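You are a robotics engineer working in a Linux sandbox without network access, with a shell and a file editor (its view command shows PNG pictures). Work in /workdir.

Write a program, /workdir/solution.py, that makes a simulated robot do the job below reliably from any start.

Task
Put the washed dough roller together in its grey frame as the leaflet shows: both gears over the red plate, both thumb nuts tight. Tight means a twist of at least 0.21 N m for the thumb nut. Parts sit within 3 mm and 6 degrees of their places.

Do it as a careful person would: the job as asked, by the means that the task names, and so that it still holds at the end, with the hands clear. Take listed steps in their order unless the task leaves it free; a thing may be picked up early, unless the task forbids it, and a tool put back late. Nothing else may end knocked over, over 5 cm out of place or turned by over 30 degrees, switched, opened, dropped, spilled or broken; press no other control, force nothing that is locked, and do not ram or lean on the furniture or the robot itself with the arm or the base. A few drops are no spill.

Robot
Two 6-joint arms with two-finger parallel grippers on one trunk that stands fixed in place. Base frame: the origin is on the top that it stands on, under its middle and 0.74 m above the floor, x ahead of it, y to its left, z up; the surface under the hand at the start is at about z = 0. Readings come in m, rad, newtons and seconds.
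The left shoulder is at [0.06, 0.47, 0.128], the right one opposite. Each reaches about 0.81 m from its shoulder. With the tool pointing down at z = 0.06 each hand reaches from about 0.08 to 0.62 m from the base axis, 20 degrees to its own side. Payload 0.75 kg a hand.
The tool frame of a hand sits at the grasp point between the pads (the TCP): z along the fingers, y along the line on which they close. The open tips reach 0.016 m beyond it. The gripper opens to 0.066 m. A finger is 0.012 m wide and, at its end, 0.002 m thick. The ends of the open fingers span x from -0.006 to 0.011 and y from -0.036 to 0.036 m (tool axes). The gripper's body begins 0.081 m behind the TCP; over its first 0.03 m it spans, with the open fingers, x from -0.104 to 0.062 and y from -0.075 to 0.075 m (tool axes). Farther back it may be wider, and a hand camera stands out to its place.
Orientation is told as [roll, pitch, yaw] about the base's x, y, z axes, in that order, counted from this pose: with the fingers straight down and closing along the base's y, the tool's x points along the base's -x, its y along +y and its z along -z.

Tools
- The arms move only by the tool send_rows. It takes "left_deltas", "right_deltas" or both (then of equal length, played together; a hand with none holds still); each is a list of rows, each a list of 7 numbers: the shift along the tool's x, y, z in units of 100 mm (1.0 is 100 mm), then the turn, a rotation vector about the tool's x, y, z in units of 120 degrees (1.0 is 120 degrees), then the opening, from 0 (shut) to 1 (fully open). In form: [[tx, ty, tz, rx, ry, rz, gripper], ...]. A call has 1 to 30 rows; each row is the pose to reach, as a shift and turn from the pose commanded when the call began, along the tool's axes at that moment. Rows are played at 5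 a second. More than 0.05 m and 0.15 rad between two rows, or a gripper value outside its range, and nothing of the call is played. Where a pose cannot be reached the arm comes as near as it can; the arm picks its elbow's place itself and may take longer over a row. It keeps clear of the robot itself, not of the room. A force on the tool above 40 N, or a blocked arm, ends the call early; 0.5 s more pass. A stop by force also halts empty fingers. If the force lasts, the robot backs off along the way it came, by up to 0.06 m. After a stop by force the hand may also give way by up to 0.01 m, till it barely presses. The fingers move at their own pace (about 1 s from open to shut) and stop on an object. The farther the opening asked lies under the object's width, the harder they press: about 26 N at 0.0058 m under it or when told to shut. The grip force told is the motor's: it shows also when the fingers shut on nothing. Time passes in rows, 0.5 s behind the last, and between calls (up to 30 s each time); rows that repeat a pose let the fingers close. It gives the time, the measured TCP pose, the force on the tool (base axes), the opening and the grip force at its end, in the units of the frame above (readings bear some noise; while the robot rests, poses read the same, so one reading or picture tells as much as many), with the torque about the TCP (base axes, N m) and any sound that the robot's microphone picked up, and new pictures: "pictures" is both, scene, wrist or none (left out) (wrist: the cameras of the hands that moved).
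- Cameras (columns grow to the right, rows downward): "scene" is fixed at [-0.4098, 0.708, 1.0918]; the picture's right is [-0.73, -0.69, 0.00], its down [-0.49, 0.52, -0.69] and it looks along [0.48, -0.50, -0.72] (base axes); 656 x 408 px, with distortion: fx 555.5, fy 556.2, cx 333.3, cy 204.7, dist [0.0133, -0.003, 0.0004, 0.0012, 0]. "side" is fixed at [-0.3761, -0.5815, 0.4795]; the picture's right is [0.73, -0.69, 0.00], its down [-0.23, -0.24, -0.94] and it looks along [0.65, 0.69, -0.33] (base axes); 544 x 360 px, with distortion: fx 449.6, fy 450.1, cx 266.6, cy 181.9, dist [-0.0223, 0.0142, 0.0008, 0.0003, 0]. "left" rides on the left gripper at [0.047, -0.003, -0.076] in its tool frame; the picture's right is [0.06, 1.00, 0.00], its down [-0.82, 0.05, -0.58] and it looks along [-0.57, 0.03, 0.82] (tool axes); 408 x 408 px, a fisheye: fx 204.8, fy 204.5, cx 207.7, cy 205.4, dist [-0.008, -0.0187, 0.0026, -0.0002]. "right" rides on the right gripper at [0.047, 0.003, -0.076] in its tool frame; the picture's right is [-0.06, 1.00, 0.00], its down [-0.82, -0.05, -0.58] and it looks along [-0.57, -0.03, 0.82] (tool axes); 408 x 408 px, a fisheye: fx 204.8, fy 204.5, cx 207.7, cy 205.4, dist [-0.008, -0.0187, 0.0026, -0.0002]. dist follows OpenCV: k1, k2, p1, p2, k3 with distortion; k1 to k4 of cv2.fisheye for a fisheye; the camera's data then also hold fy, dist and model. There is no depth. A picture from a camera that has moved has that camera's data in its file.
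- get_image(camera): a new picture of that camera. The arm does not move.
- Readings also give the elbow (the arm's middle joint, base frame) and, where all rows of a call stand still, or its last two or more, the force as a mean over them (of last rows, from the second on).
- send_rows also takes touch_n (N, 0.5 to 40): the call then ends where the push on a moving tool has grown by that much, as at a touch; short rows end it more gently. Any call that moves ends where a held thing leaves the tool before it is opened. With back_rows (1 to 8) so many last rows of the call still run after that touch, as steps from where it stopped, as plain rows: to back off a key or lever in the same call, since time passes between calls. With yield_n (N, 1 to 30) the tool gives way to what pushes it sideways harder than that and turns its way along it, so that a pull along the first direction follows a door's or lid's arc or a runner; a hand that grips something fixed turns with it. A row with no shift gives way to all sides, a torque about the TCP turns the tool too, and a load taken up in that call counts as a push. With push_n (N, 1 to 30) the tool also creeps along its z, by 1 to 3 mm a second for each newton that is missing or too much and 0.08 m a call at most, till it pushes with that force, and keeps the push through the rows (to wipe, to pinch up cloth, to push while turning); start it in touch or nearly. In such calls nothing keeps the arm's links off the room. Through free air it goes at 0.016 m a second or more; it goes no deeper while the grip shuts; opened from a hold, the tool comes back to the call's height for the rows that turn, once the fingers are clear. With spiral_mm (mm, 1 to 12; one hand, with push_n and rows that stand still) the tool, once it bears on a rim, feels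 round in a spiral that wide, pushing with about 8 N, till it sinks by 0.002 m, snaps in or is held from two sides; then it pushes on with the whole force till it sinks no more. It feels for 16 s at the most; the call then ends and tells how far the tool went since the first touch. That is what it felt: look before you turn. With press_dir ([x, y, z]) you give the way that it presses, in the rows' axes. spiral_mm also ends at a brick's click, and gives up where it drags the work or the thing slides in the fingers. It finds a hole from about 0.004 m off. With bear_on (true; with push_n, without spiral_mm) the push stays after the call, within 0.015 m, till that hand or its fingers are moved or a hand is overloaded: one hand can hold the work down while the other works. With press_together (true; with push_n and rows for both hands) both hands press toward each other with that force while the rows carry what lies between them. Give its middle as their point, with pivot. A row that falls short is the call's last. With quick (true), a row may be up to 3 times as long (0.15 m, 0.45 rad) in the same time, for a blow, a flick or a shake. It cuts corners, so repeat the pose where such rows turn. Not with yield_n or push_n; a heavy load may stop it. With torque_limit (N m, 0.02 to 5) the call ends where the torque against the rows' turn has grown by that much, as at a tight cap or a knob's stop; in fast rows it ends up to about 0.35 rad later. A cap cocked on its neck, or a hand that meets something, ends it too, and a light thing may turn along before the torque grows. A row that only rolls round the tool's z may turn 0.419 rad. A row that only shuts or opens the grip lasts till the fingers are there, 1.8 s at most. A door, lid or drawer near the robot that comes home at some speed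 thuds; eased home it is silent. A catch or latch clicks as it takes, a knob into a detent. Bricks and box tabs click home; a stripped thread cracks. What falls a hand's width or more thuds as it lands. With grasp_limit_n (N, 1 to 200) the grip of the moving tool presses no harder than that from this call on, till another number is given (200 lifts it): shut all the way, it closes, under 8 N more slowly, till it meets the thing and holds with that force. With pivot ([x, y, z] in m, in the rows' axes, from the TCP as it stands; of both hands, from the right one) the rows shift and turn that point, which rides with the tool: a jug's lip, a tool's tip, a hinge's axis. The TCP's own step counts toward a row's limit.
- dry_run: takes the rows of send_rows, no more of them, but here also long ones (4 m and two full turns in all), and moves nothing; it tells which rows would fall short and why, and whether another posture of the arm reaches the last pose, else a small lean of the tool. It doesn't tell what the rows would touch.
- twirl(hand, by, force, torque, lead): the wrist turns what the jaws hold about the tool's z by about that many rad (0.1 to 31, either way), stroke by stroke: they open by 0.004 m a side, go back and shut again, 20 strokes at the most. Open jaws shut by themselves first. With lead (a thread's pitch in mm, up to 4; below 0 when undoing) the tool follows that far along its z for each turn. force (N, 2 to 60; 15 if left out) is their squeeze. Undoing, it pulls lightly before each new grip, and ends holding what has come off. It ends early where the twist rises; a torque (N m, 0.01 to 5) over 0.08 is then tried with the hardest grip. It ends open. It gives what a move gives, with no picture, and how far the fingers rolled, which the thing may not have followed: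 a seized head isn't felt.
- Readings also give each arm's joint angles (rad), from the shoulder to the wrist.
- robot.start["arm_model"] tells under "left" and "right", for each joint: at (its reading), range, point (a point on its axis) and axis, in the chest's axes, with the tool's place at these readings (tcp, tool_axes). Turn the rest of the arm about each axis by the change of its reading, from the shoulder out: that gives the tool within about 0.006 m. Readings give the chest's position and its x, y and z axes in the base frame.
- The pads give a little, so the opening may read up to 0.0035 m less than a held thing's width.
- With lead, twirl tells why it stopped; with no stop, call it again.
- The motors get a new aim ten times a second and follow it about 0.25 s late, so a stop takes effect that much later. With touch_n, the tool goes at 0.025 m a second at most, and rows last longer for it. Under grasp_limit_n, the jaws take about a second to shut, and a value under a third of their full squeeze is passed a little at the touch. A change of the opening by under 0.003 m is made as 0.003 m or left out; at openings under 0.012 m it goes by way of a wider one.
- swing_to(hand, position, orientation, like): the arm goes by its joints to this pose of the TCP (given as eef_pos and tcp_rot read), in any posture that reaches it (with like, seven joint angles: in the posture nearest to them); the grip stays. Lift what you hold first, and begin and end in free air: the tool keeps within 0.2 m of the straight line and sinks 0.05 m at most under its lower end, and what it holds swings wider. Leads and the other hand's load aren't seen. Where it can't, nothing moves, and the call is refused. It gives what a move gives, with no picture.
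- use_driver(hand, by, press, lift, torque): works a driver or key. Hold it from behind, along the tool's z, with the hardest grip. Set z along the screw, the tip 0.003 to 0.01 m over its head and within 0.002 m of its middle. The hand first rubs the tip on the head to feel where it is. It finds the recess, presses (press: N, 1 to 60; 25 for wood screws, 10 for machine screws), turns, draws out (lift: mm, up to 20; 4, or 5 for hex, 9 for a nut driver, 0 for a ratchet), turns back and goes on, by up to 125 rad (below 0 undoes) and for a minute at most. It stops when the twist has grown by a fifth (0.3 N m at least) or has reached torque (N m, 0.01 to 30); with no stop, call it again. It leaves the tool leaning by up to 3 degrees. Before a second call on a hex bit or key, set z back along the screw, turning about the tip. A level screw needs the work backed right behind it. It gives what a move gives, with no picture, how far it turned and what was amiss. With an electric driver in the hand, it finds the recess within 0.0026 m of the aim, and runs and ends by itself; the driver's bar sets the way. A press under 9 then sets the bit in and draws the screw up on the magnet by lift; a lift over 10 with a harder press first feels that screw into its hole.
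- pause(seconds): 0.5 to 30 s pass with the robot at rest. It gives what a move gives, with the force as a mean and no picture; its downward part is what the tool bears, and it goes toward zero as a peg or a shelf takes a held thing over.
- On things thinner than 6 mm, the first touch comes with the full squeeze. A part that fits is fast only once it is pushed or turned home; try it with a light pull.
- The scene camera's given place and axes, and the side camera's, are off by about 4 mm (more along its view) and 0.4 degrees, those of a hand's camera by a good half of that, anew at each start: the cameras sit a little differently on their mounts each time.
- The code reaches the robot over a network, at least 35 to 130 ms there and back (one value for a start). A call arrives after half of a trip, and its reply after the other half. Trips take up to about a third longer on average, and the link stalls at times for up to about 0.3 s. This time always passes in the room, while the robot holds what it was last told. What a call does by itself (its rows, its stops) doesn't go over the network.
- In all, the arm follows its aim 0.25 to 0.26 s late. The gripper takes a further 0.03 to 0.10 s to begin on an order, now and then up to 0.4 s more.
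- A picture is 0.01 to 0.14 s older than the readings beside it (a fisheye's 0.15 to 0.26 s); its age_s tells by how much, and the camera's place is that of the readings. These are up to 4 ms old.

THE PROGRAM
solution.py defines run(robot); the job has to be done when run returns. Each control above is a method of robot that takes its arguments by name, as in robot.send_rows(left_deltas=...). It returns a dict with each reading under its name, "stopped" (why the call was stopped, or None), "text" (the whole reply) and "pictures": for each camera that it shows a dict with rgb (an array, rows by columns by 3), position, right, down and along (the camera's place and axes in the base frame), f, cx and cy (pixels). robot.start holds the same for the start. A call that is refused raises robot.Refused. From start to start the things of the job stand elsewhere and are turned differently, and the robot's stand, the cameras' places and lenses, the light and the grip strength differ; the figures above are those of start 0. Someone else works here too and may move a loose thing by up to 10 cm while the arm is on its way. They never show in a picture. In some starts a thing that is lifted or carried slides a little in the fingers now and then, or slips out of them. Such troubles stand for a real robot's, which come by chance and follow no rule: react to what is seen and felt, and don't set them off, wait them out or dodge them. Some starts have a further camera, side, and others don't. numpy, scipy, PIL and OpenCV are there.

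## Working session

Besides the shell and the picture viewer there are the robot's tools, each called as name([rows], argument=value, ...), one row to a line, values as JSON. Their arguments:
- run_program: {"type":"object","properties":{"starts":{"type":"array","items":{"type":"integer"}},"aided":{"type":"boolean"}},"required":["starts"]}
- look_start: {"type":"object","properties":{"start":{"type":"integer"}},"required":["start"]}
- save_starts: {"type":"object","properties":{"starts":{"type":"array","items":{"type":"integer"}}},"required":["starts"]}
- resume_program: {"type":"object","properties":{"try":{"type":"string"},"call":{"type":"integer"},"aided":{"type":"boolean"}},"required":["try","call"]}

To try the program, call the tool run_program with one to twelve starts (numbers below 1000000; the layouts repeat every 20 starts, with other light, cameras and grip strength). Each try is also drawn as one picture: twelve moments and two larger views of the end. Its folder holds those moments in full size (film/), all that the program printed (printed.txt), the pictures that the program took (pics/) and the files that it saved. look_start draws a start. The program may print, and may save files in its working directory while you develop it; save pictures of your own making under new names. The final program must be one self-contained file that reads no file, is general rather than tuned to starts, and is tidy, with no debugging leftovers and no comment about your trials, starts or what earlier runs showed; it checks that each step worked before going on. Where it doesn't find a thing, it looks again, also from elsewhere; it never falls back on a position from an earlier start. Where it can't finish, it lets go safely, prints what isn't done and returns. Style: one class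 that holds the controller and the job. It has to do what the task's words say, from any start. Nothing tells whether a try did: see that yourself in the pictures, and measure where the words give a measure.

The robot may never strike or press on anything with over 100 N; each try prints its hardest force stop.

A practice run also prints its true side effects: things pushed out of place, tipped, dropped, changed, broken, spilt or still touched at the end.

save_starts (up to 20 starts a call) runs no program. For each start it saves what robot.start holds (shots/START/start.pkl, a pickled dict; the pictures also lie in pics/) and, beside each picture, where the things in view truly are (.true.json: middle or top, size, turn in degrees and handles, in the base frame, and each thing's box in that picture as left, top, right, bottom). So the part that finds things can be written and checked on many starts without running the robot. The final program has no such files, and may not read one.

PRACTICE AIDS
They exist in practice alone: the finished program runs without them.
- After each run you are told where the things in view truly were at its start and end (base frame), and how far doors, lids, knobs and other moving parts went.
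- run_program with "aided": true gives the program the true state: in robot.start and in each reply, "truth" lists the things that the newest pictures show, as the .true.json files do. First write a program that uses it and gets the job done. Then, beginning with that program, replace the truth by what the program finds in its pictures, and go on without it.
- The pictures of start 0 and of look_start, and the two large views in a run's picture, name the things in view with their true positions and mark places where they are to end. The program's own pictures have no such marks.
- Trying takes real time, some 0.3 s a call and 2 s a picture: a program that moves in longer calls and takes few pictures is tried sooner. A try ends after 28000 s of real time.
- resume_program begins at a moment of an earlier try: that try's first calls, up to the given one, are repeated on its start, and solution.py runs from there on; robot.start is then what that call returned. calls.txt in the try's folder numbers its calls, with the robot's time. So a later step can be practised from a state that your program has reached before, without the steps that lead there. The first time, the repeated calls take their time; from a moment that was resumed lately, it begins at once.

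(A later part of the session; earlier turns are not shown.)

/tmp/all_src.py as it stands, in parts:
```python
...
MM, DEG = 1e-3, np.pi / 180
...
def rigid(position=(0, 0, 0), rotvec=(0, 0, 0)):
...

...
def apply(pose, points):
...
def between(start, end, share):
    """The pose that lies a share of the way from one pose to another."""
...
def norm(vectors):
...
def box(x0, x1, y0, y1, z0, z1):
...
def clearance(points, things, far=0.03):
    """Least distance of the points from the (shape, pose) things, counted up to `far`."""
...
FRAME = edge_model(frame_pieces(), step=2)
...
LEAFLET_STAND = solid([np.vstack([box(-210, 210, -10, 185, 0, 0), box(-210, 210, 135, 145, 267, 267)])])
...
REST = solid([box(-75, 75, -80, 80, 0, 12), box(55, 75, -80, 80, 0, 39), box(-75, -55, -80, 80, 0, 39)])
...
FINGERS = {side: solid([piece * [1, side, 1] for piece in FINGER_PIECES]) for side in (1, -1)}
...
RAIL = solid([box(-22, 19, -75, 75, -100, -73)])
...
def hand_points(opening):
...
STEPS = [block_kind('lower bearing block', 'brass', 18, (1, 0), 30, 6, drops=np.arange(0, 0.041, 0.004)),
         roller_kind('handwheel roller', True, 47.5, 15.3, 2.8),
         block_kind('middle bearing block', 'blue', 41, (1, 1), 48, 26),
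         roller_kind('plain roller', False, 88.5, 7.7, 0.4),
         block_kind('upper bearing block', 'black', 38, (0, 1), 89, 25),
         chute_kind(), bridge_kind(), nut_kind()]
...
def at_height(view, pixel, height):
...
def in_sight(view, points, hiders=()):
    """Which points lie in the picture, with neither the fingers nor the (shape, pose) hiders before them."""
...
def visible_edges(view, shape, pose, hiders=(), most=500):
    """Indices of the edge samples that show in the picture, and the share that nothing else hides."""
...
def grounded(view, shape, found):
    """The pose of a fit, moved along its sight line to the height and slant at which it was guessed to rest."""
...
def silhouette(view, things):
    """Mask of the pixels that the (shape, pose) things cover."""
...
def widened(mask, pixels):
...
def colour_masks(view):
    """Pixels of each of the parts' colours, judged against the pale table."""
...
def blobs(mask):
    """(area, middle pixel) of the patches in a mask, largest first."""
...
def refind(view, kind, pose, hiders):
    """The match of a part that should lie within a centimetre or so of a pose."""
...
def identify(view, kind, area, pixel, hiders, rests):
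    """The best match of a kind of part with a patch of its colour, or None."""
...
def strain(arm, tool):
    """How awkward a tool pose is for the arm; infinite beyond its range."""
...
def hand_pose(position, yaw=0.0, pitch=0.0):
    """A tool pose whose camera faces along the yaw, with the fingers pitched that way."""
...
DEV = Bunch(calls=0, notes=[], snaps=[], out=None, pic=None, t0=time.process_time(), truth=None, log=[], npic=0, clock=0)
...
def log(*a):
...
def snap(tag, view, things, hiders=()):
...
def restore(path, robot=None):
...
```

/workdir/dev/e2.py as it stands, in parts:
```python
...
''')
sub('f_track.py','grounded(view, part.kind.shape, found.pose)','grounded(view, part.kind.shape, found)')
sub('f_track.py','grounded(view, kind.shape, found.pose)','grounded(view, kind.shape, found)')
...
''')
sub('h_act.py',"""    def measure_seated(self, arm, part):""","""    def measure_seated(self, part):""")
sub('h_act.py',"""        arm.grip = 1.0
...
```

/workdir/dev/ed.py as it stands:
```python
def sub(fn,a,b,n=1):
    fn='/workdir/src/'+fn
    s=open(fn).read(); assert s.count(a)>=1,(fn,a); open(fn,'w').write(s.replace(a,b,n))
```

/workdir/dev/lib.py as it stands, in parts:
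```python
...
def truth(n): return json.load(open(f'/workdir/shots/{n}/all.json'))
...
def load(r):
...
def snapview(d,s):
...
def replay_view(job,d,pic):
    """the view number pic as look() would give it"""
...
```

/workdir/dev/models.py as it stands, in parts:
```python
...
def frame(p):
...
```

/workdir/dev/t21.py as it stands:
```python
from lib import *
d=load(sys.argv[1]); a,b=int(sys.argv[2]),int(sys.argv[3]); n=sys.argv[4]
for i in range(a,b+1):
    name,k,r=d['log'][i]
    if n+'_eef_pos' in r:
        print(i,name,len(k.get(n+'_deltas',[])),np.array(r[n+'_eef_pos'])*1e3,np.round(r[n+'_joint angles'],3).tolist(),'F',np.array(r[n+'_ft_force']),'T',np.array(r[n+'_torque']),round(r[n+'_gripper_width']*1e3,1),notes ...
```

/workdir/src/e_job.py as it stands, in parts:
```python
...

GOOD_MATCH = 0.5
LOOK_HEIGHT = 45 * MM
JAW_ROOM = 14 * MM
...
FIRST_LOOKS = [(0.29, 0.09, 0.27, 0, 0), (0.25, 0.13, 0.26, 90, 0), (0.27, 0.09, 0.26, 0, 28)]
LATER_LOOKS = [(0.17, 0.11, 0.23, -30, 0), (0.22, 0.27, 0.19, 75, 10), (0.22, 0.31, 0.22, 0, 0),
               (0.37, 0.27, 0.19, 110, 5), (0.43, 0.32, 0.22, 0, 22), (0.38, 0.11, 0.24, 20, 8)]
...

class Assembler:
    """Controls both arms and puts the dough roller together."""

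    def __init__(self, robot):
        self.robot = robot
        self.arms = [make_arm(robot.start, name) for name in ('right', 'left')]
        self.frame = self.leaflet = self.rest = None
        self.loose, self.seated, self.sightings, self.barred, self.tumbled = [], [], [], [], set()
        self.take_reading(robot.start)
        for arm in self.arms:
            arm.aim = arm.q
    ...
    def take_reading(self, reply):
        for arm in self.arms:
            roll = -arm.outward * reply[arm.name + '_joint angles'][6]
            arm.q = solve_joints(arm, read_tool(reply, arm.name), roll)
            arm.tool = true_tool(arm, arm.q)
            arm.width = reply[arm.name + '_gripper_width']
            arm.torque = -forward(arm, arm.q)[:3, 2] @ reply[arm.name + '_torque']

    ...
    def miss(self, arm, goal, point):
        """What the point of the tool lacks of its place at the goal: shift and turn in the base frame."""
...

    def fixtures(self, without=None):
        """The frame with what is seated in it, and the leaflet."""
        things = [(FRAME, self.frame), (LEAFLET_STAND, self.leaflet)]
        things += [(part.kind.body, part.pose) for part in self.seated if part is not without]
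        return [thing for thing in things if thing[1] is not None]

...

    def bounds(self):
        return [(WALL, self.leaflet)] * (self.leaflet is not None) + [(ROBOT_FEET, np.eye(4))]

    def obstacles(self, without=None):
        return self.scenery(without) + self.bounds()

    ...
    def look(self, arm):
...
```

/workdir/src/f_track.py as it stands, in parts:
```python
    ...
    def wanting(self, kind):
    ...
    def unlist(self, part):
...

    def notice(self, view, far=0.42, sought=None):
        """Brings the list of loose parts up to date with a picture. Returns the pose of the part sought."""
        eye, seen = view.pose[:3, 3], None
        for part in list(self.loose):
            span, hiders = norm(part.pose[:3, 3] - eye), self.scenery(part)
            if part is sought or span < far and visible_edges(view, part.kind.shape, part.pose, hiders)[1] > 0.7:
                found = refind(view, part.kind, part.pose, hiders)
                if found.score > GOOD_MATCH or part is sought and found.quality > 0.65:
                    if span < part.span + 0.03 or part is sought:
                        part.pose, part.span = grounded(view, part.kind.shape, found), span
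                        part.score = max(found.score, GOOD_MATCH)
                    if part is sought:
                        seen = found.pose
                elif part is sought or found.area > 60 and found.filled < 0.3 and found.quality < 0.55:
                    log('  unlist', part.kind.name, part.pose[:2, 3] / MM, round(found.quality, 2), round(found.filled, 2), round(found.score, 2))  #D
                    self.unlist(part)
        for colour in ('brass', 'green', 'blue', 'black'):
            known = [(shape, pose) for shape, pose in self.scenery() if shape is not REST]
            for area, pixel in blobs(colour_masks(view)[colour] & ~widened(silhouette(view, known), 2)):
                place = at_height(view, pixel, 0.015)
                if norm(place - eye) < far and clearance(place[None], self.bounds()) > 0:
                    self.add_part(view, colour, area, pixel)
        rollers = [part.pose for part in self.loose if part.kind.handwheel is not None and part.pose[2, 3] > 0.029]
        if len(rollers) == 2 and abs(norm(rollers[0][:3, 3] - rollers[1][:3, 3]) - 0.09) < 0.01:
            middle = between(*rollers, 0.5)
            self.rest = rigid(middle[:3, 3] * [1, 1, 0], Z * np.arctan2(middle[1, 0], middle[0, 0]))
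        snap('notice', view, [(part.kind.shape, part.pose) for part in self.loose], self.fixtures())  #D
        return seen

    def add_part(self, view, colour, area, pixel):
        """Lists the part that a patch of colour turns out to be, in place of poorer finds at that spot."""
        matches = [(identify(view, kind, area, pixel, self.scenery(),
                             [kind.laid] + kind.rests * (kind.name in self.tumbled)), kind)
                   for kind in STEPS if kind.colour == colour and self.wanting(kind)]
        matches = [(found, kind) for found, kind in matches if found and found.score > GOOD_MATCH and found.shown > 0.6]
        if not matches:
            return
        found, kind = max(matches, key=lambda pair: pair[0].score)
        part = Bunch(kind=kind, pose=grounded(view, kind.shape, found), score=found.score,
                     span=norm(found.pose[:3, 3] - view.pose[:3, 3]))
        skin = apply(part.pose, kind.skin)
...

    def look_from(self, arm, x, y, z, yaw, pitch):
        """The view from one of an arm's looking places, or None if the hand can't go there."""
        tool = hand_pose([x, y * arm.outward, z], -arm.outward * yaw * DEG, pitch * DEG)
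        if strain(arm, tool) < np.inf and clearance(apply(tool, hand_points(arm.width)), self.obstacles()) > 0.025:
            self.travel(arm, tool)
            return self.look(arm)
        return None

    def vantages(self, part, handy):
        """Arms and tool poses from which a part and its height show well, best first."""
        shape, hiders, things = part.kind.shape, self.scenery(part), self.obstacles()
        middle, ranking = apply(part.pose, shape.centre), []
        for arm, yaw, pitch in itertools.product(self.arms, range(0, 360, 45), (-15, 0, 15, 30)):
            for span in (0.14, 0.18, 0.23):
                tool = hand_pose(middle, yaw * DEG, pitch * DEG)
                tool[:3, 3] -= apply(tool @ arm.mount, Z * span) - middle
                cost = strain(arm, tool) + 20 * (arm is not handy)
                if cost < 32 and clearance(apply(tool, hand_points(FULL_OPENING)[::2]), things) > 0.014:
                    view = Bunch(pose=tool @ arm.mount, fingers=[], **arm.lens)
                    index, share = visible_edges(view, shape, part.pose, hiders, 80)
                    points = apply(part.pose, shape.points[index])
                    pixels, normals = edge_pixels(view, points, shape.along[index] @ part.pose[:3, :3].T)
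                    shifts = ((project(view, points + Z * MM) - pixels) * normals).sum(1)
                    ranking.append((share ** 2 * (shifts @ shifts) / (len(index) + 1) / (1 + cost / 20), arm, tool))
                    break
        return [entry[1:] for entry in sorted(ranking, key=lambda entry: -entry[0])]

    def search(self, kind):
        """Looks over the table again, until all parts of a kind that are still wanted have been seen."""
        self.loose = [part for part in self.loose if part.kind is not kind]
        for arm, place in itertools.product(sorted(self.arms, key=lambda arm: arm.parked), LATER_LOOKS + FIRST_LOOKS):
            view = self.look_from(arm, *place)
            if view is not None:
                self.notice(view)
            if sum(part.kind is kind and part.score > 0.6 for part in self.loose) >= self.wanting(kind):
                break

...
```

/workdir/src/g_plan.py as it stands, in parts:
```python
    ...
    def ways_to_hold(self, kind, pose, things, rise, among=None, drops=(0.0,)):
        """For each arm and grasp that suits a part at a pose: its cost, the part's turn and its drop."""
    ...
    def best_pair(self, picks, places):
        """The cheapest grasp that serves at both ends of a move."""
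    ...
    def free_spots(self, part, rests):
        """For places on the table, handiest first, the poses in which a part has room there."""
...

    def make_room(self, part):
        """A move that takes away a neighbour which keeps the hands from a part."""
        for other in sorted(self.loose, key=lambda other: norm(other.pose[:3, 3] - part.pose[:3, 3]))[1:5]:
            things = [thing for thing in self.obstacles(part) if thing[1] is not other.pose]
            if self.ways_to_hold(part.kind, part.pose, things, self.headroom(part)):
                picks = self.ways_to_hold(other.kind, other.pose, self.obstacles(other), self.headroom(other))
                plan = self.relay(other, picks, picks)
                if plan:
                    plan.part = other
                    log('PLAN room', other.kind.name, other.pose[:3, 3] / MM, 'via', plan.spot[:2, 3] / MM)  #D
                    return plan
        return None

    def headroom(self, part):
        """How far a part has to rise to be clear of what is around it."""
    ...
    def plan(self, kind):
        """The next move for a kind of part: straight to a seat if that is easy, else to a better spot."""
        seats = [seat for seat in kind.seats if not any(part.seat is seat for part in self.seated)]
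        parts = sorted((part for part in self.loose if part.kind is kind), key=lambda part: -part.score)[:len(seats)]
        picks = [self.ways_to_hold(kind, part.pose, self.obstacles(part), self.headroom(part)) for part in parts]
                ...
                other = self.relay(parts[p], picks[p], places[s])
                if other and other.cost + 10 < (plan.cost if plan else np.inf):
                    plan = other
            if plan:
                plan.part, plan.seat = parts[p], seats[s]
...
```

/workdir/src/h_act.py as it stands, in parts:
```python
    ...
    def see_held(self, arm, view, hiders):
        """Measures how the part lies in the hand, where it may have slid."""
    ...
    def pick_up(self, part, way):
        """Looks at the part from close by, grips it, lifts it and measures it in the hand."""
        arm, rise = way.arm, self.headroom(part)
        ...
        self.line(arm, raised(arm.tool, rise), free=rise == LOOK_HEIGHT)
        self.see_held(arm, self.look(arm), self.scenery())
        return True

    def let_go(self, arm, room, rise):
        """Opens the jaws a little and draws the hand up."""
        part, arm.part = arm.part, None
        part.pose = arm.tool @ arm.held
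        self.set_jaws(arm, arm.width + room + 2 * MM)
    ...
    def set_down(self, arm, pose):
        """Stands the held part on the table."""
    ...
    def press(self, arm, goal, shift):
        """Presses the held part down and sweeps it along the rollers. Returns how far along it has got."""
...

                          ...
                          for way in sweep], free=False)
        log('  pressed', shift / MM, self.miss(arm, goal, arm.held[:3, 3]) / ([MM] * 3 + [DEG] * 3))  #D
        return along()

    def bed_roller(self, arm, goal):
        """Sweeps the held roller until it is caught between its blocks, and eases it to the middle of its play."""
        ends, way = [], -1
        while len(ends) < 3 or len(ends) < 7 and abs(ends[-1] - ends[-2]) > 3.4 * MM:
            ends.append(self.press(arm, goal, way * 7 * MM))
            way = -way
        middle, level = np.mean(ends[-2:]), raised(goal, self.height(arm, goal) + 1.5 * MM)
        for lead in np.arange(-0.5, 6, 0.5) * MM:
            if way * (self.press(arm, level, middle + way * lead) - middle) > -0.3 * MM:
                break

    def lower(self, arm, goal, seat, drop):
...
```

View /workdir/v/a.png

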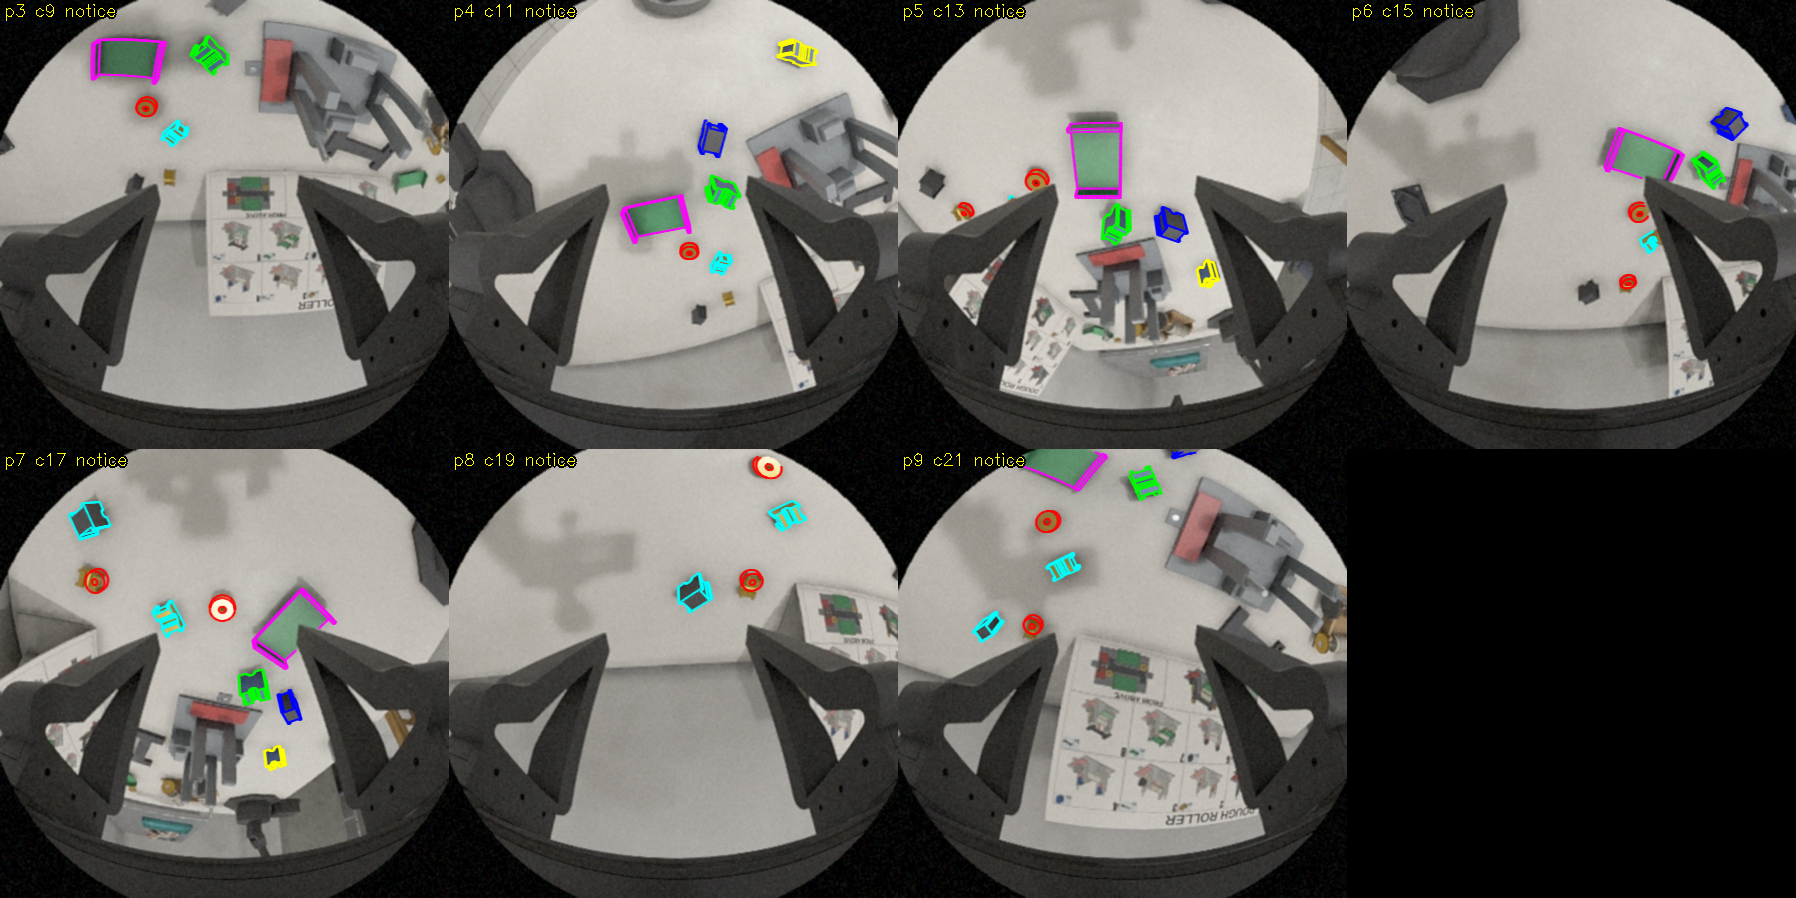

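```bash
cd /workdir/dev && grep -E "^(10[1-9]|11[0-2]|23[1-6]) " ../runs/017_start110/log.txt | cut -c1-260; python t21.py 017_start110 102 108 left | cut -c1-130;  python t21.py 017_start110 231 236 left | cut -c1-130; grep -E "STOP|SLIP|!|PLAN" ../runs/017_start110/log.txt | tail -14 | cut -c1-200
```

```text
101 p31   held 0.73 0.37 0.83 [ 0.1 -0. -0.1 -0.2 0.1 0.2] w 39.5
101 p31   frame 0.74 0.43 [-2. 2.5 -0.6 0.3 0.2 0.1]
102 p31   settle 0 [ 0. 0. -0.6 -0.2 0.1 0.2]
103 p31   entered [ 0.2 -0.4 -0.6 -0.2 0.1 0.1] entry 6.0
104 p31 STOP send_rows stopped in row 9 (left hand): the force on the tool passed its limit at 40 N (the readings are from after the stop); the commanded pose is now the measured one at [271.1 -93.8 55.7] w 39.5
104 p31   pressed -7.0 [ 1. -1. -1.1 1.6 0.6 0.6]
106 p31   pressed 7.0 [-1.4 1.6 -1. -0.6 -0.1 0.6]
107 p31   pressed -7.0 [ 0.6 -0.7 -0.3 1.3 0.5 0.7]
108 p31   pressed -0.061605956861406734 [ 0.1 -0.6 -0.5 0.2 -0.1 0. ]
109 p31   pressed 0.43839404313859326 [ 0.5 0.3 -1. 0.2 -0. -0. ]
109 p31   seated [ 0.5 0.3 -2.8 0.2 -0. -0. ]
231 p55   entered [-0.2 -0.2 0.1 0.2 0. -0. ] entry 6.0
232 p55   pressed -7.0 [-0.1 -1.3 -1. 1.3 0.4 0.3]
233 p55 STOP send_rows stopped in row 10 (left hand): the force on the tool passed its limit at 40 N (the readings are from after the stop); the commanded pose is now the measured one at [273. -91.2 95.5] w 39.3
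233 p55   pressed 7.0 [-1.4 1. -0.2 -1. -0.2 0.1]
235 p55 STOP send_rows stopped in row 11 (left hand): the force on the tool passed its limit at 40 N (the readings are from after the stop); the commanded pose is now the measured one at [270.9 -88.6 99.2] w 39.3
235 p55   pressed -7.0 [ 0.6 -1.2 -3.4 1.6 0.8 0.3]
102 send_rows 2 [ 267.1 -101.2   60.9] [1.192, 0.719, 0.0, 1.084, 0.117, 0.967, -0.354] F [-0.3 -3.8  1.6] T [ 0.38  0.02 -0.05] 3
103 send_rows 6 [ 266.8 -100.8   50.9] [1.192, 0.726, 0.0, 1.103, 0.119, 0.939, -0.356] F [-1.5  2.5  0.9] T [ 0.39  0.06 -0.04] 3
104 send_rows 9 [265.5 -99.9  51.9] [1.19, 0.702, 0.0, 1.155, 0.138, 0.883, -0.386] F [-0.6  0.9 -1.3] T [-0.05 -0.01  0.07] 39.5 
105 swing_to 0 [ 265.1 -100.    52.6] [1.19, 0.7, 0.0, 1.155, 0.136, 0.883, -0.38] F [-3.8  7.6 -9. ] T [-0.4  -0.15  0.07] 39.5 
106 send_rows 11 [ 268.4 -102.8   51.1] [1.19, 0.742, 0.0, 1.072, 0.117, 0.965, -0.36] F [-12.   35.5  -1.4] T [-0.41 -0.12 -0.16]
107 send_rows 11 [ 265.9 -100.2   51. ] [1.189, 0.709, 0.0, 1.143, 0.134, 0.895, -0.382] F [ 13.  -36.7  -8. ] T [ 0.18  0.06 -0.1
108 send_rows 3 [ 266.9 -100.5   52.7] [1.19, 0.721, 0.0, 1.11, 0.126, 0.935, -0.36] F [-8.  20.9 -6. ] T [-0.27 -0.11  0.04] 39.5
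231 send_rows 6 [267.6 -96.1  91.5] [1.194, 0.712, 0.0, 0.977, 0.087, 1.127, -0.33] F [-8.2 20.4 -4.4] T [-0.34 -0.25  0.06] 39.3 
232 send_rows 9 [267.3 -94.8  92.9] [1.192, 0.691, 0.0, 1.016, 0.094, 1.093, -0.346] F [ 12.1 -36.7  -5.7] T [ 0.14  0.05 -0.09] 3
233 send_rows 11 [268.9 -97.5  91.6] [1.194, 0.74, 0.0, 0.923, 0.08, 1.176, -0.325] F [ 1.2 -1.4  0.4] T [-0.3  -0.17  0.02] 39.3 
234 swing_to 0 [268.7 -97.5  91.5] [1.196, 0.74, 0.0, 0.923, 0.077, 1.176, -0.323] F [ 1.7 -3.4 -4.9] T [-0.38  0.   -0.05] 39.3 
235 send_rows 11 [266.5 -94.9  95.4] [1.196, 0.682, 0.0, 1.025, 0.086, 1.086, -0.34] F [-0.8  3.  -4.1] T [-0.18 -0.17 -0.02] 39.3
236 swing_to 0 [266.2 -95.1  93. ] [1.197, 0.682, 0.0, 1.031, 0.082, 1.075, -0.333] F [ -2.    3.1 -11.1] T [-0.46 -0.12  0.  ] 39
162 p41 SLIP middle bearing block [ 171.8 -156.4 133.1]
165 p42 NO PLAN middle bearing block 1 [6] [9]
168 p43 PLAN middle bearing block right from [ -17.2 -162.7 11.5] to [ 65. 0.] via (([ 140., -100.]), ([ 0., 0., 1.])) cost 24.0=2.7+5.3+12.0 tilt 60 drop 0.0
186 p46 PLAN middle bearing block right from [ 140. -100. 41.] to [ 65. 0.] via None cost 4.0=0.0+4.0+0.0 tilt 0 drop 0.0
188 p47 PLAN middle bearing block right from [111.1 -97.5 -0. ] to [ 65. 0.] via None cost 4.0=0.0+4.0+0.0 tilt 0 drop 0.0
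211 p51 PLAN plain roller left from [ 235.4 151. 36. ] to [ 0.6 0. ] via None cost 2.1=0.3+1.8+0.0 tilt 20 drop 0.0
233 p55 STOP send_rows stopped in row 10 (left hand): the force on the tool passed its limit at 40 N (the readings are from after the stop); the commanded pose is now the measured one at [273. -91.2 9
235 p55 STOP send_rows stopped in row 11 (left hand): the force on the tool passed its limit at 40 N (the readings are from after the stop); the commanded pose is now the measured one at [270.9 -88.6 
247 p56 PLAN upper bearing block right from [ 155.3 -174.7 0. ] to [-65. 0.] via None cost 4.2=0.1+4.1+0.0 tilt 10 drop 0.0
280 p60 PLAN upper bearing block right from [111.6 -38.1 -0. ] to [ 65. 0.] via None cost 5.4=0.0+5.4+0.0 tilt 0 drop 0.0
305 p64 PLAN dough chute left from [351.7 184.4 -0. ] to [ 0. -53.] via None cost 0.7=0.3+0.4+0.0 tilt 20 drop 0.0
327 p68 PLAN dough chute right from [ 494.9 -449.8 0. ] to [ 0. 53.] via None cost 0.7=0.3+0.4+0.0 tilt 20 drop 0.0
358 p73 PLAN bridge bar right from [428.9 -95.1 0. ] to [ 0. 0.] via None cost 0.0=0.0+0.0+0.0 tilt 0 drop 0.0
    log('PLAN', kind.name, plan.pick.arm.name, 'from', parts[p].pose[:3, 3] / MM, 'to', seats[s][:2, 3] / MM, 'via', None if plan.spot is None else (plan.spot[:2, 3] / MM, plan.spot[2, :3]), 'cost %.1
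```

```bash
cd /workdir && for s in 101 102 110; do grep -B5 -A4 SLIP runs/017_start$s/log.txt | grep -v -E "CHECKPOINT|settle" | cut -c1-175; echo; done
```

```text
 67 p24   close look 0.73 [-0.5 1.1 0. -0. 0. -0.2] z -0.7
 72 p24   gripped 22.3 [ 0.2 0.1 -0.2 -0.4 0.3 -0.1]
 74 p25   held 0.77 0.92 0.93 [-0.9 0.6 -0.6 0. -0.1 -0. ] w 22.3
 75 p25 STOP send_rows stopped in row 5 (right hand): the held thing left the tool; the commanded pose is now the measured one at [ 435.5 -236.1 115.6] w 0.0
 75 p25 SLIP lower bearing block [ 434.2 -242.9 93.7]
 78 p26 NO PLAN lower bearing block 0 [] [42]
 86 p30 NO PLAN lower bearing block 1 [3] [42]

135 p36   close look 0.79 [-0.2 1.9 0. -0. -0. 0.2] z -0.9
141 p36   gripped 21.8 [-0.5 0.4 0.5 0.3 -0.2 -0.1]
143 p37   held 0.77 0.92 0.82 [-3.9 0.2 12.5 -0.1 -3.9 0. ] w 21.6
145 p37 STOP send_rows stopped in row 4 (right hand): the held thing left the tool; the commanded pose is now the measured one at [332.8 -44.3 219.8] w 0.0
145 p37 SLIP middle bearing block [340.5 -30.3 168.1]
148 p38 PLAN middle bearing block right from [ 422.1 -146. 19. ] to [ 65. 0.] via None cost 15.4=10.4+5.0+0.0 tilt 50 drop 0.0
150 p39   close look 0.79 [-1.4 0. 5.8 0. 1.4 0. ] z -2.1

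152 p40   close look 0.68 [ 0.1 0.1 0. 0. 0. -0.6] z 0.2
159 p40   gripped 21.7 [ 1.8 -0.4 -0.5 1.1 -0.6 -0.6]
161 p41   held 0.73 0.88 0.91 [-0.8 -0.2 -0.3 0.8 1.2 0.3] w 21.7
162 p41 STOP send_rows stopped in row 6 (right hand): the held thing left the tool; the commanded pose is now the measured one at [ 168.6 -158.4 174.6] w 0.0
162 p41 SLIP middle bearing block [ 171.8 -156.4 133.1]
165 p42 NO PLAN middle bearing block 1 [6] [9]
168 p43 PLAN middle bearing block right from [ -17.2 -162.7 11.5] to [ 65. 0.] via (([ 140., -100.]), ([ 0., 0., 1.])) cost 24.0=2.7+5.3+12.0 tilt 60 drop 0.0
```

```bash
cd /workdir/dev && cat >> ed.py <<'E'
def cut(fn,a,b):
    s=open('/workdir/src/'+fn).read(); i=s.index(a); return s[i:s.index(b,i+1)]
def swap(fn,a,b,new): sub(fn,cut(fn,a,b),new)
E
cat > e3.py <<'E'
from ed import *
swap('f_track.py','    def notice(','    def look_from(','''    def notice(self, view, far=0.42, sought=None):
        """Brings the list of loose parts up to date with a picture. Returns the pose of the part sought."""
        eye, seen, doubted = view.pose[:3, 3], None, []
        for part in list(self.loose):
            span, hiders = norm(part.pose[:3, 3] - eye), self.scenery(part)
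            if part is sought or span < far and visible_edges(view, part.kind.shape, part.pose, hiders)[1] > 0.7:
                found = refind(view, part.kind, part.pose, hiders)
                fits = found.score > GOOD_MATCH or part is sought and found.quality > 0.65
                if not fits and (part is sought or found.area > 60 and found.filled < 0.3 and found.quality < 0.55):
                    log('  unlist', part.kind.name, part.pose[:2, 3] / MM, round(found.quality, 2), round(found.filled, 2), round(found.score, 2))  #D
                    self.unlist(part)
                elif part is sought or span < part.span + 0.03:
                    part.score = max(found.score, GOOD_MATCH)
                    if fits:
                        part.pose, part.span = grounded(view, part.kind.shape, found), span
                    if part is sought:
                        seen = found.pose
                    elif part.score < SURE_MATCH:
                        doubted.append(part)
        for colour in ('brass', 'green', 'blue', 'black'):
            known = [(shape, pose) for shape, pose in self.scenery(*doubted) if shape is not REST]
            for area, pixel in blobs(colour_masks(view)[colour] & ~widened(silhouette(view, known), 2)):
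                place = at_height(view, pixel, 0.015)
                if norm(place - eye) < far and clearance(place[None], self.bounds()) > 0:
                    self.add_part(view, colour, area, pixel, self.scenery(*doubted))
        rollers = [part.pose for part in self.loose if part.kind.handwheel is not None and part.pose[2, 3] > 0.029]
        if len(rollers) == 2 and abs(norm(rollers[0][:3, 3] - rollers[1][:3, 3]) - 0.09) < 0.01:
            middle = between(*rollers, 0.5)
            self.rest = rigid(middle[:3, 3] * [1, 1, 0], Z * np.arctan2(middle[1, 0], middle[0, 0]))
        snap('notice', view, [(part.kind.shape, part.pose) for part in self.loose], self.fixtures())  #D
        return seen

    def add_part(self, view, colour, area, pixel, hiders):
        """Lists the part that a patch of colour turns out to be."""
        matches = [(identify(view, kind, area, pixel, hiders, [kind.laid] + kind.rests * (kind.name in self.tumbled)),
                    kind) for kind in STEPS if kind.colour == colour and self.wanting(kind)]
        matches = [(found, kind) for found, kind in matches if found and found.score > GOOD_MATCH and found.shown > 0.6]
        if matches:
            found, kind = max(matches, key=lambda pair: pair[0].score)
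            self.enlist(Bunch(kind=kind, pose=grounded(view, kind.shape, found), score=found.score,
                              span=norm(found.pose[:3, 3] - view.pose[:3, 3])))

    def enlist(self, part):
        """Lists a loose part in place of poorer finds at its spot, unless it can't be there."""
        skin = apply(part.pose, part.kind.skin)
        rivals = [other for other in self.loose if clearance(skin, [(other.kind.body, other.pose)]) < -1.4 * MM]
        if clearance(skin, self.fixtures()) > -3.5 * MM and all(
                other.score < part.score or other.kind is part.kind and other.span > part.span + 0.03
                for other in rivals):
            for other in rivals:
                self.unlist(other)
            self.loose.append(part)

''')
swap('e_job.py','    def fixtures(','    def bounds(','''    def fixtures(self, *without):
        """The frame with what is seated in it, and the leaflet."""
        things = [(FRAME, self.frame), (LEAFLET_STAND, self.leaflet)] + bodies(self.seated, without)
        return [thing for thing in things if thing[1] is not None]

    def scenery(self, *without):
        return self.fixtures(*without) + bodies(self.loose, without) + [(REST, self.rest)] * (self.rest is not None)

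''')
sub('e_job.py','''    def obstacles(self, without=None):
        return self.scenery(without) + self.bounds()''','''    def obstacles(self, *without):
        return self.scenery(*without) + self.bounds()''')
sub('e_job.py','''

class Assembler:''','''

def bodies(parts, without):
    return [(part.kind.body, part.pose) for part in parts if not any(part is other for other in without)]


class Assembler:''')
sub('e_job.py','GOOD_MATCH = 0.5\n','GOOD_MATCH, SURE_MATCH = 0.5, 0.62\n')
sub('f_track.py','part.score > 0.6 for','part.score > SURE_MATCH for')
sub('e_job.py',"""            arm.width = reply[arm.name + '_gripper_width']
""","""            arm.width, arm.force = reply[arm.name + '_gripper_width'], reply[arm.name + '_ft_force']
""")
sub('g_plan.py',"""            things = [thing for thing in self.obstacles(part) if thing[1] is not other.pose]
            if self.ways_to_hold(part.kind, part.pose, things, self.headroom(part)):""","""            if self.ways_to_hold(part.kind, part.pose, self.obstacles(part, other), self.headroom(part)):""")
sub('g_plan.py','''    def make_room(''','''    def bring_near(self, part, picks):
        """A move to a spot where more grasps suit a part than where it lies."""
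        kind, things, plans = part.kind, self.obstacles(part), []
        for poses in itertools.islice(self.free_spots(part, kind.rests), 8):
            for pose in poses if len(plans) < 12 else ():
                plan = self.best_pair(picks, self.ways_to_hold(kind, pose, things, LOOK_HEIGHT, picks))
                if plan:
                    plan.spot, plan.gain = pose, len(self.ways_to_hold(kind, pose, things, LOOK_HEIGHT)) - len(picks)
                    plans += [plan] * (plan.gain > 0)
        return max(plans, key=lambda plan: plan.gain - plan.cost, default=None)

    def make_room(''')
sub('g_plan.py','''                if other and other.cost + 10 < (plan.cost if plan else np.inf):
                    plan = other
''','''                if not plan or other and other.cost + 10 < plan.cost:
                    plan = other or self.bring_near(parts[p], picks[p])
''')
swap('h_act.py','        ends, way = [], -1','        middle, level =','''        ends, way = [], -1
        while len(ends) < 3 or len(ends) < 7 and abs(ends[-1] - ends[-2]) > 3.4 * MM:
            for reach in (3.5, 5, 7):
                end = self.press(arm, goal, way * reach * MM)
                if abs(self.frame[:3, 0] @ arm.force) > 28:
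                    break
            ends.append(end)
            way = -way
''')
sub('h_act.py','''        self.see_held(arm, self.look(arm), self.scenery())
        return True
''','''        self.see_held(arm, self.look(arm), self.scenery())
        if (arm.held @ way.grasp.tool)[2, 3] > 6 * MM and rise == LOOK_HEIGHT:
            log('! put back')  #D
            self.set_down(arm, part.pose @ way.alike)
            return False
        return True
''')
sub('h_act.py','''"""Looks at the part from close by, grips it, lifts it and measures it in the hand."""''','''"""Looks at the part from close by, grips it and lifts it. One that slides to the fingertips is put back."""''')
sub('h_act.py',"log('  pressed', shift / MM, self.miss(arm, goal, arm.held[:3, 3]) / ([MM] * 3 + [DEG] * 3))","log('  pressed', round(shift / MM, 1), self.miss(arm, goal, arm.held[:3, 3]) / ([MM] * 3 + [DEG] * 3), 'F', self.frame[:3, 0] @ arm.force)")
E
python e3.py; cat > t26.py <<'E'
from lib import *
f=sorted(glob.glob('/workdir/runs/017_start101/state_*_plan.pkl'),key=lambda s:int(s.split('_')[-2]))[-1]; print(f)
job,tag,plan=restore(f); d=load('017_start101')
for pic in (27,28,29,30):
    arm,v=replay_view(job,d,pic); job.notice(v)
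for p in job.loose:
    if p.kind is STEPS[0]: print(p.pose,p.score)
t=time.time(); plan=job.plan(STEPS[0]); print(time.time()-t)
plan.part.pose=plan.spot; t=time.time(); plan=job.plan(STEPS[0]); print(time.time()-t)
plan.part.pose=plan.spot; t=time.time(); plan=job.plan(STEPS[0]); print(time.time()-t)
print('106'); d=load('017_start106'); job,tag,plan=restore('/workdir/runs/017_start106/state_40_plan.pkl'); job.loose=[]
for pic in range(3,19):
    t=time.time(); arm,v=replay_view(job,d,pic); job.notice(v); print(pic,round(time.time()-t,1),[(p.kind.name[:3],*np.round(p.pose[:2,3]*1e3).tolist(),round(float(p.score),2)) for p in job.loose if p.kind.colour=='brass' and p.pose[0,3]>.5 and p.pose[1,3]<0])
print(len(job.loose))
E
python t26.py
```

```text
/workdir/runs/017_start101/state_78_plan.pkl
[[-0.    0.34 -0.94  0.52]
 [-0.   -0.94 -0.34 -0.25]
 [-1.   -0.    0.    0.01]
 [ 0.    0.    0.    1.  ]] 0.6869633793830872
PLAN lower bearing block right from [ 515.26 -248.94 11.5 ] to [-65. 0.] via (([ 115.5 , 87.79]), ([-1., 0., 0.])) cost 14.3=2.0+0.3+12.0 tilt 20 drop 0.0
12.109348773956299
PLAN lower bearing block left from [ 115.5 87.79 11.5 ] to [-65. 0.] via (([ 120., 80.]), ([ 0., 0., 1.])) cost 28.0=4.4+1.8+12.0 tilt 40 drop 0.0
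4.636578798294067
PLAN lower bearing block right from [ 120. 80. 0.] to [-65. 0.] via None cost 9.9=1.2+8.7+0.0 tilt 40 drop 28.0
1.5479004383087158
106
3 1.2 []
4 0.5 []
5 0.6 []
6 0.5 []
7 1.3 [('low', 540.0, -220.0, 0.74)]
8 0.5 [('low', 540.0, -220.0, 0.73)]
9 0.6 [('low', 540.0, -220.0, 0.73)]
10 1.1 [('low', 540.0, -220.0, 0.73)]
11 0.4 [('low', 540.0, -220.0, 0.73)]
12 0.4 [('low', 540.0, -220.0, 0.73)]
13 0.4 [('low', 540.0, -220.0, 0.73)]
14 1.0 [('low', 540.0, -220.0, 0.73)]
15 0.5 [('low', 540.0, -220.0, 0.73)]
16 0.5 [('low', 540.0, -220.0, 0.73)]
17 0.9 [('low', 540.0, -220.0, 0.73)]
18 0.4 [('low', 540.0, -220.0, 0.73)]
14
```

```bash
cd /workdir/dev && ls ../shots | tr '\n' ' ' | cut -c1-300; echo; cat > t27.py <<'E'
from lib import *
DEV.out=open('/dev/null','w')
for r in sys.argv[1:]:
  for folder in sorted(glob.glob(f'/workdir/runs/{r}*')):
    n=int(folder.split('start')[-1]); run=folder.split('/')[-1]
    f=sorted(glob.glob(folder+'/state_*_plan.pkl'),key=lambda s:int(s.split('_')[-2]))[0]; d=load(run)
    job,tag,plan=restore(f); job.loose=[]; job.rest=None; call=int(f.split('_')[-2]); t=time.time()
    for s in d['snaps']:
        if s['tag']=='notice' and s['call']<=call: job.notice(snapview(d,s))
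    T=[t_ for t_ in truth(n%20) if any(k.name==t_['name'] for k in STEPS)] if isinstance(truth(n%20),list) else None
    used=set(); out=[]; worst=0
    for t_ in T:
        c=[(norm(apply(p.pose,p.kind.shape.centre)[:2]-t_['centre'][:2]),i) for i,p in enumerate(job.loose) if p.kind.name==t_['name']]
        if c and min(c)[0]<.025: used.add(min(c)[1]); worst=max(worst,min(c)[0])
        else: out.append(('MISS',t_['name'],np.round(t_['centre'][:2],2).tolist()))
    out+=[('GHOST',p.kind.name,np.round(p.pose[:2,3],2).tolist(),round(float(p.score),2)) for i,p in enumerate(job.loose) if i not in used]
    print(run,len(T),'%.0fs worst %.0f'%(time.time()-t,worst*1e3),'rest',job.rest is not None,*out,flush=True)
E
(python t27.py 017 > /tmp/o1 2>&1 &  python t27.py 015 > /tmp/o2 2>&1; wait; cat /tmp/o1 /tmp/o2)
```

```text
0 1 10 11 12 13 14 15 16 17 18 19 2 3 4 5 6 7 8 9 

017_start100 13 11s worst 8 rest True ('GHOST', 'upper bearing block', [0.52, -0.28], 0.5) ('GHOST', 'upper bearing block', [0.52, -0.28], 0.5)
017_start101 13 12s worst 9 rest True ('GHOST', 'upper bearing block', [0.37, -0.27], 0.58) ('GHOST', 'upper bearing block', [0.2, -0.25], 0.58)
017_start102 13 11s worst 7 rest True ('GHOST', 'upper bearing block', [0.26, -0.25], 0.5) ('GHOST', 'upper bearing block', [0.26, -0.25], 0.69)
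017_start103 13 12s worst 14 rest True ('GHOST', 'upper bearing block', [0.44, -0.31], 0.5) ('GHOST', 'upper bearing block', [0.44, -0.31], 0.76)
017_start104 13 10s worst 7 rest True ('GHOST', 'upper bearing block', [0.44, -0.16], 0.55)
017_start105 13 10s worst 7 rest True
017_start106 13 11s worst 7 rest True
017_start107 13 12s worst 8 rest True
017_start108 13 11s worst 5 rest True ('GHOST', 'upper bearing block', [0.39, -0.09], 0.62) ('GHOST', 'upper bearing block', [0.25, 0.03], 0.51)
017_start109 13 11s worst 11 rest True ('GHOST', 'upper bearing block', [0.36, -0.3], 0.6)
017_start110 13 11s worst 13 rest True ('GHOST', 'upper bearing block', [0.14, -0.17], 0.61) ('GHOST', 'lower bearing block', [0.34, -0.31], 0.53)
017_start111 13 11s worst 11 rest True ('GHOST', 'upper bearing block', [0.45, -0.09], 0.58) ('GHOST', 'upper bearing block', [0.25, 0.03], 0.54)
015_start36 13 12s worst 13 rest True ('GHOST', 'upper bearing block', [0.19, -0.15], 0.5) ('GHOST', 'upper bearing block', [0.19, -0.15], 0.68)
015_start41 13 11s worst 11 rest True
015_start43 13 12s worst 14 rest True ('GHOST', 'lower bearing block', [0.31, -0.21], 0.51)
015_start44 13 10s worst 9 rest True ('GHOST', 'upper bearing block', [0.44, -0.16], 0.59) ('GHOST', 'upper bearing block', [0.25, 0.03], 0.52)
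015_start45 13 10s worst 7 rest True
015_start46 13 10s worst 8 rest True
015_start47 13 12s worst 8 rest True ('GHOST', 'lower bearing block', [0.2, 0.11], 0.54) ('GHOST', 'bridge bar', [0.46, 0.02], 0.61)
015_start50 13 10s worst 13 rest True
015_start55 13 13s worst 23 rest True ('MISS', 'bridge bar', [0.46, -0.04]) ('GHOST', 'upper bearing block', [0.25, -0.26], 0.5) ('GHOST', 'upper bearing block', [0.25, -0.26], 0.61) ('GHOST', 'bridge bar', [0.48, -0.06], 0.81) ('GHOST', 'upper bearing block', [0.45, 0.02], 0.5)
015_start57 13 11s worst 17 rest True
015_start59 13 10s worst 10 rest True ('GHOST', 'upper bearing block', [0.42, -0.18], 0.6)
015_start76 13 11s worst 13 rest True ('GHOST', 'upper bearing block', [0.19, -0.15], 0.65)
```

```bash
cd /workdir/dev && cat > e4.py <<'E'
from ed import *
swap('f_track.py','    def enlist(','    def look_from(','''    def enlist(self, part):
        """Lists a loose part in place of poorer finds at its spot, unless it can't be there."""
        skin = apply(part.pose, part.kind.skin)
        rivals = [other for other in self.loose if norm(middle_of(other) - middle_of(part)) < 15 * MM
                  or clearance(skin, [(other.kind.body, other.pose)]) < -1.4 * MM]
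        if clearance(skin, self.fixtures()) > -3.5 * MM and all(
                other.score < part.score or other.kind is part.kind and other.span > part.span + 0.03
                for other in rivals):
            for other in rivals:
                self.unlist(other)
            self.loose.append(part)

''')
sub('e_job.py','''def bodies(parts''','''def middle_of(part):
    return apply(part.pose, part.kind.shape.centre)


def bodies(parts''')
sub('f_track.py','middle, ranking = apply(part.pose, shape.centre), []','middle, ranking = middle_of(part), []')
E
python e4.py; (python t27.py 017 > /tmp/o1 2>&1 &  python t27.py 015 > /tmp/o2 2>&1; wait; cat /tmp/o1 /tmp/o2 | grep -E "GHOST|MISS|Error")
cat > t28.py <<'E'
# coverage of the looks against reach
from lib import *
job,tag,plan=restore('/workdir/runs/017_start100/state_40_plan.pkl'); job.loose=[]
looks=FIRST_LOOKS+LATER_LOOKS+eval(sys.argv[1] if len(sys.argv)>1 else '[]')
V=[]
for arm in job.arms:
    for x,y,z,yaw,pitch in looks:
        tool=hand_pose([x, y * arm.outward, z], -arm.outward * yaw * DEG, pitch * DEG)
        ok=strain(arm,tool)<np.inf and clearance(apply(tool, hand_points(.066)), job.obstacles()) > 0.025
        if not ok: print('no',arm.name,x,y,z,yaw,pitch,strain(arm,tool)); continue
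        v=Bunch(pose=tool@arm.mount,**arm.lens); v.fingers=[(FINGERS[s], tool @ rigid(Y * s * .033)) for s in FINGERS]+[(RAIL,tool)]; V.append(v)
for x in np.arange(.76,-.42,-.04):
    row=''
    for y in np.arange(.96,-.97,-.03):
        p=np.array([x,y,.01]); P=p+box(-15,15,-15,15,0,10)*MM
        n=sum(norm(p-v.pose[:3,3])<.42 and in_sight(v,P,job.obstacles()).all() for v in V)
        reach=any(strain(a,hand_pose(p+Z*h,np.arctan2(*(p-a.shoulder)[1::-1]),t*DEG))<np.inf for a in job.arms for t in (-30,0,30,50) for h in [.03])
        row+='#' if clearance(p[None],job.obstacles())<0.005 else str(min(n,9)) if n else '.' if reach else ' '
    print('%5.2f'%x,row)
E
python t28.py
```

```text
017_start108 13 11s worst 5 rest True ('GHOST', 'upper bearing block', [0.25, 0.03], 0.51)
017_start111 13 11s worst 11 rest True ('GHOST', 'upper bearing block', [0.25, 0.03], 0.54)
015_start44 13 10s worst 9 rest True ('GHOST', 'upper bearing block', [0.25, 0.03], 0.52)
015_start55 13 12s worst 23 rest True ('MISS', 'bridge bar', [0.46, -0.04]) ('GHOST', 'bridge bar', [0.48, -0.06], 0.81) ('GHOST', 'upper bearing block', [0.45, 0.02], 0.5)
 0.76   #############################################################  
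 0.72   #############################################################  
 0.68    ... ..................###############.................######  
 0.64  .................1111112###############1111111................. 
 0.60 .. ............1111111122###############2211111...1........... ..
 0.56 .............111111111332###############223111111111............ 
 0.52 .............111111124443###############4444211111111............
 0.48 ............1111111144455...............5655411111111............
 0.44 ...........111111124555676655564646555667655532211111............
 0.40 ..............111124556776788676757878777765522111...............
 0.36 ...................435778667885233778766887533...................
 0.32 ...................3347887777#######7977887533...................
 0.28 .............111111345.##6788#######8975676643...111.............
 0.24 ............1111111.#####4687#######89665644321111111............
 0.20 ............1111111.#####.567#######76554544321111111............
 0.16 ............11.###.1######44567646666455454322.###.11............
 0.12 ..............######.####.3444434323445555442######..............
 0.08 .............#######..4444432222222223344433.#######.............
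 0.04 .............#######.1123333322###2233333211.#######.............
-0.00 ..............######.111333331.###.233333111.######..............
-0.04 ...............###....1112211..###..1112111....###...............
-0.08 ...............    .......11.........1.........   ...............
-0.12 ...............    ...........................    ...............
-0.16 ..............     ...........................     ..............
-0.20 ..............      .........................      ..............
-0.24 .............       .........................       .............
-0.28 .............        .......................        .............
-0.32 ............         .......................         ............
-0.36 ............          .....................          ............
-0.40 ...........           .....................           ...........
```

View /workdir/start0/pics/000_scene.png

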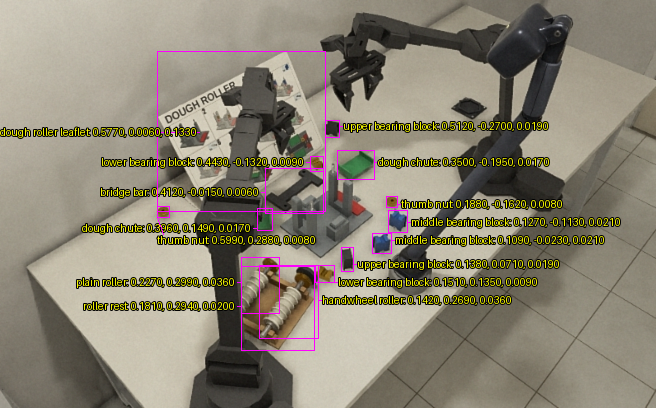

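```bash
cd /workdir/dev && python t28.py "[(0.42,0.5,0.22,20,22),(0.33,0.5,0.22,-100,10),(0.1,0.17,0.25,110,0),(0.33,0.66,0.22,-30,10)]" | head -26
```

```text
 0.76   #############################################################  
 0.72   #############################################################  
 0.68    ... ..................###############.................######  
 0.64  .........111..1112211112###############1111222111...11......... 
 0.60 .. .....11112222222221122###############22112221113222111..... ..
 0.56 .......222222334322221332###############2231222233332222221..... 
 0.52 .....11222222344432235553###############55553233444332122211.....
 0.48 ....111122223444443355566...............6766533444443222211111...
 0.44 .....11111234444445566678665556464655567876664554444422111111....
 0.40 ......11111233444445667887788676757878788876634444333111121......
 0.36 ......12222222233225468898789852337898789986442232222222221......
 0.32 .1111112222222221114347898888#######89889875331112222222221111...
 0.28 .111111122222332222445.##7899#######9986786644111223222222111111.
 0.24 .111111122222222222.#####4798#######9977674433222222222221111111.
 0.20 .1111111121.1222222.#####.678#######87665654332222211.1221111111.
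 0.16 ..11111.....12.###.2######55678746777566565323.###.21......1111..
 0.12 ..............######.####.4555656534556666542######..............
 0.08 .............#######..5555543344443334455544.#######.............
 0.04 .............#######.2234444433###3344444322.#######.............
-0.00 ..............######1222444442.###.3444442221######..............
-0.04 ...............###..112223321..###..112322211..###...............
-0.08 ...............    .11111122.........1111111...   ...............
-0.12 ...............    ..111111...........111111..    ...............
-0.16 ..............     ...................1111....     ..............
-0.20 ..............      .........................      ..............
-0.24 .............       .........................       .............
```

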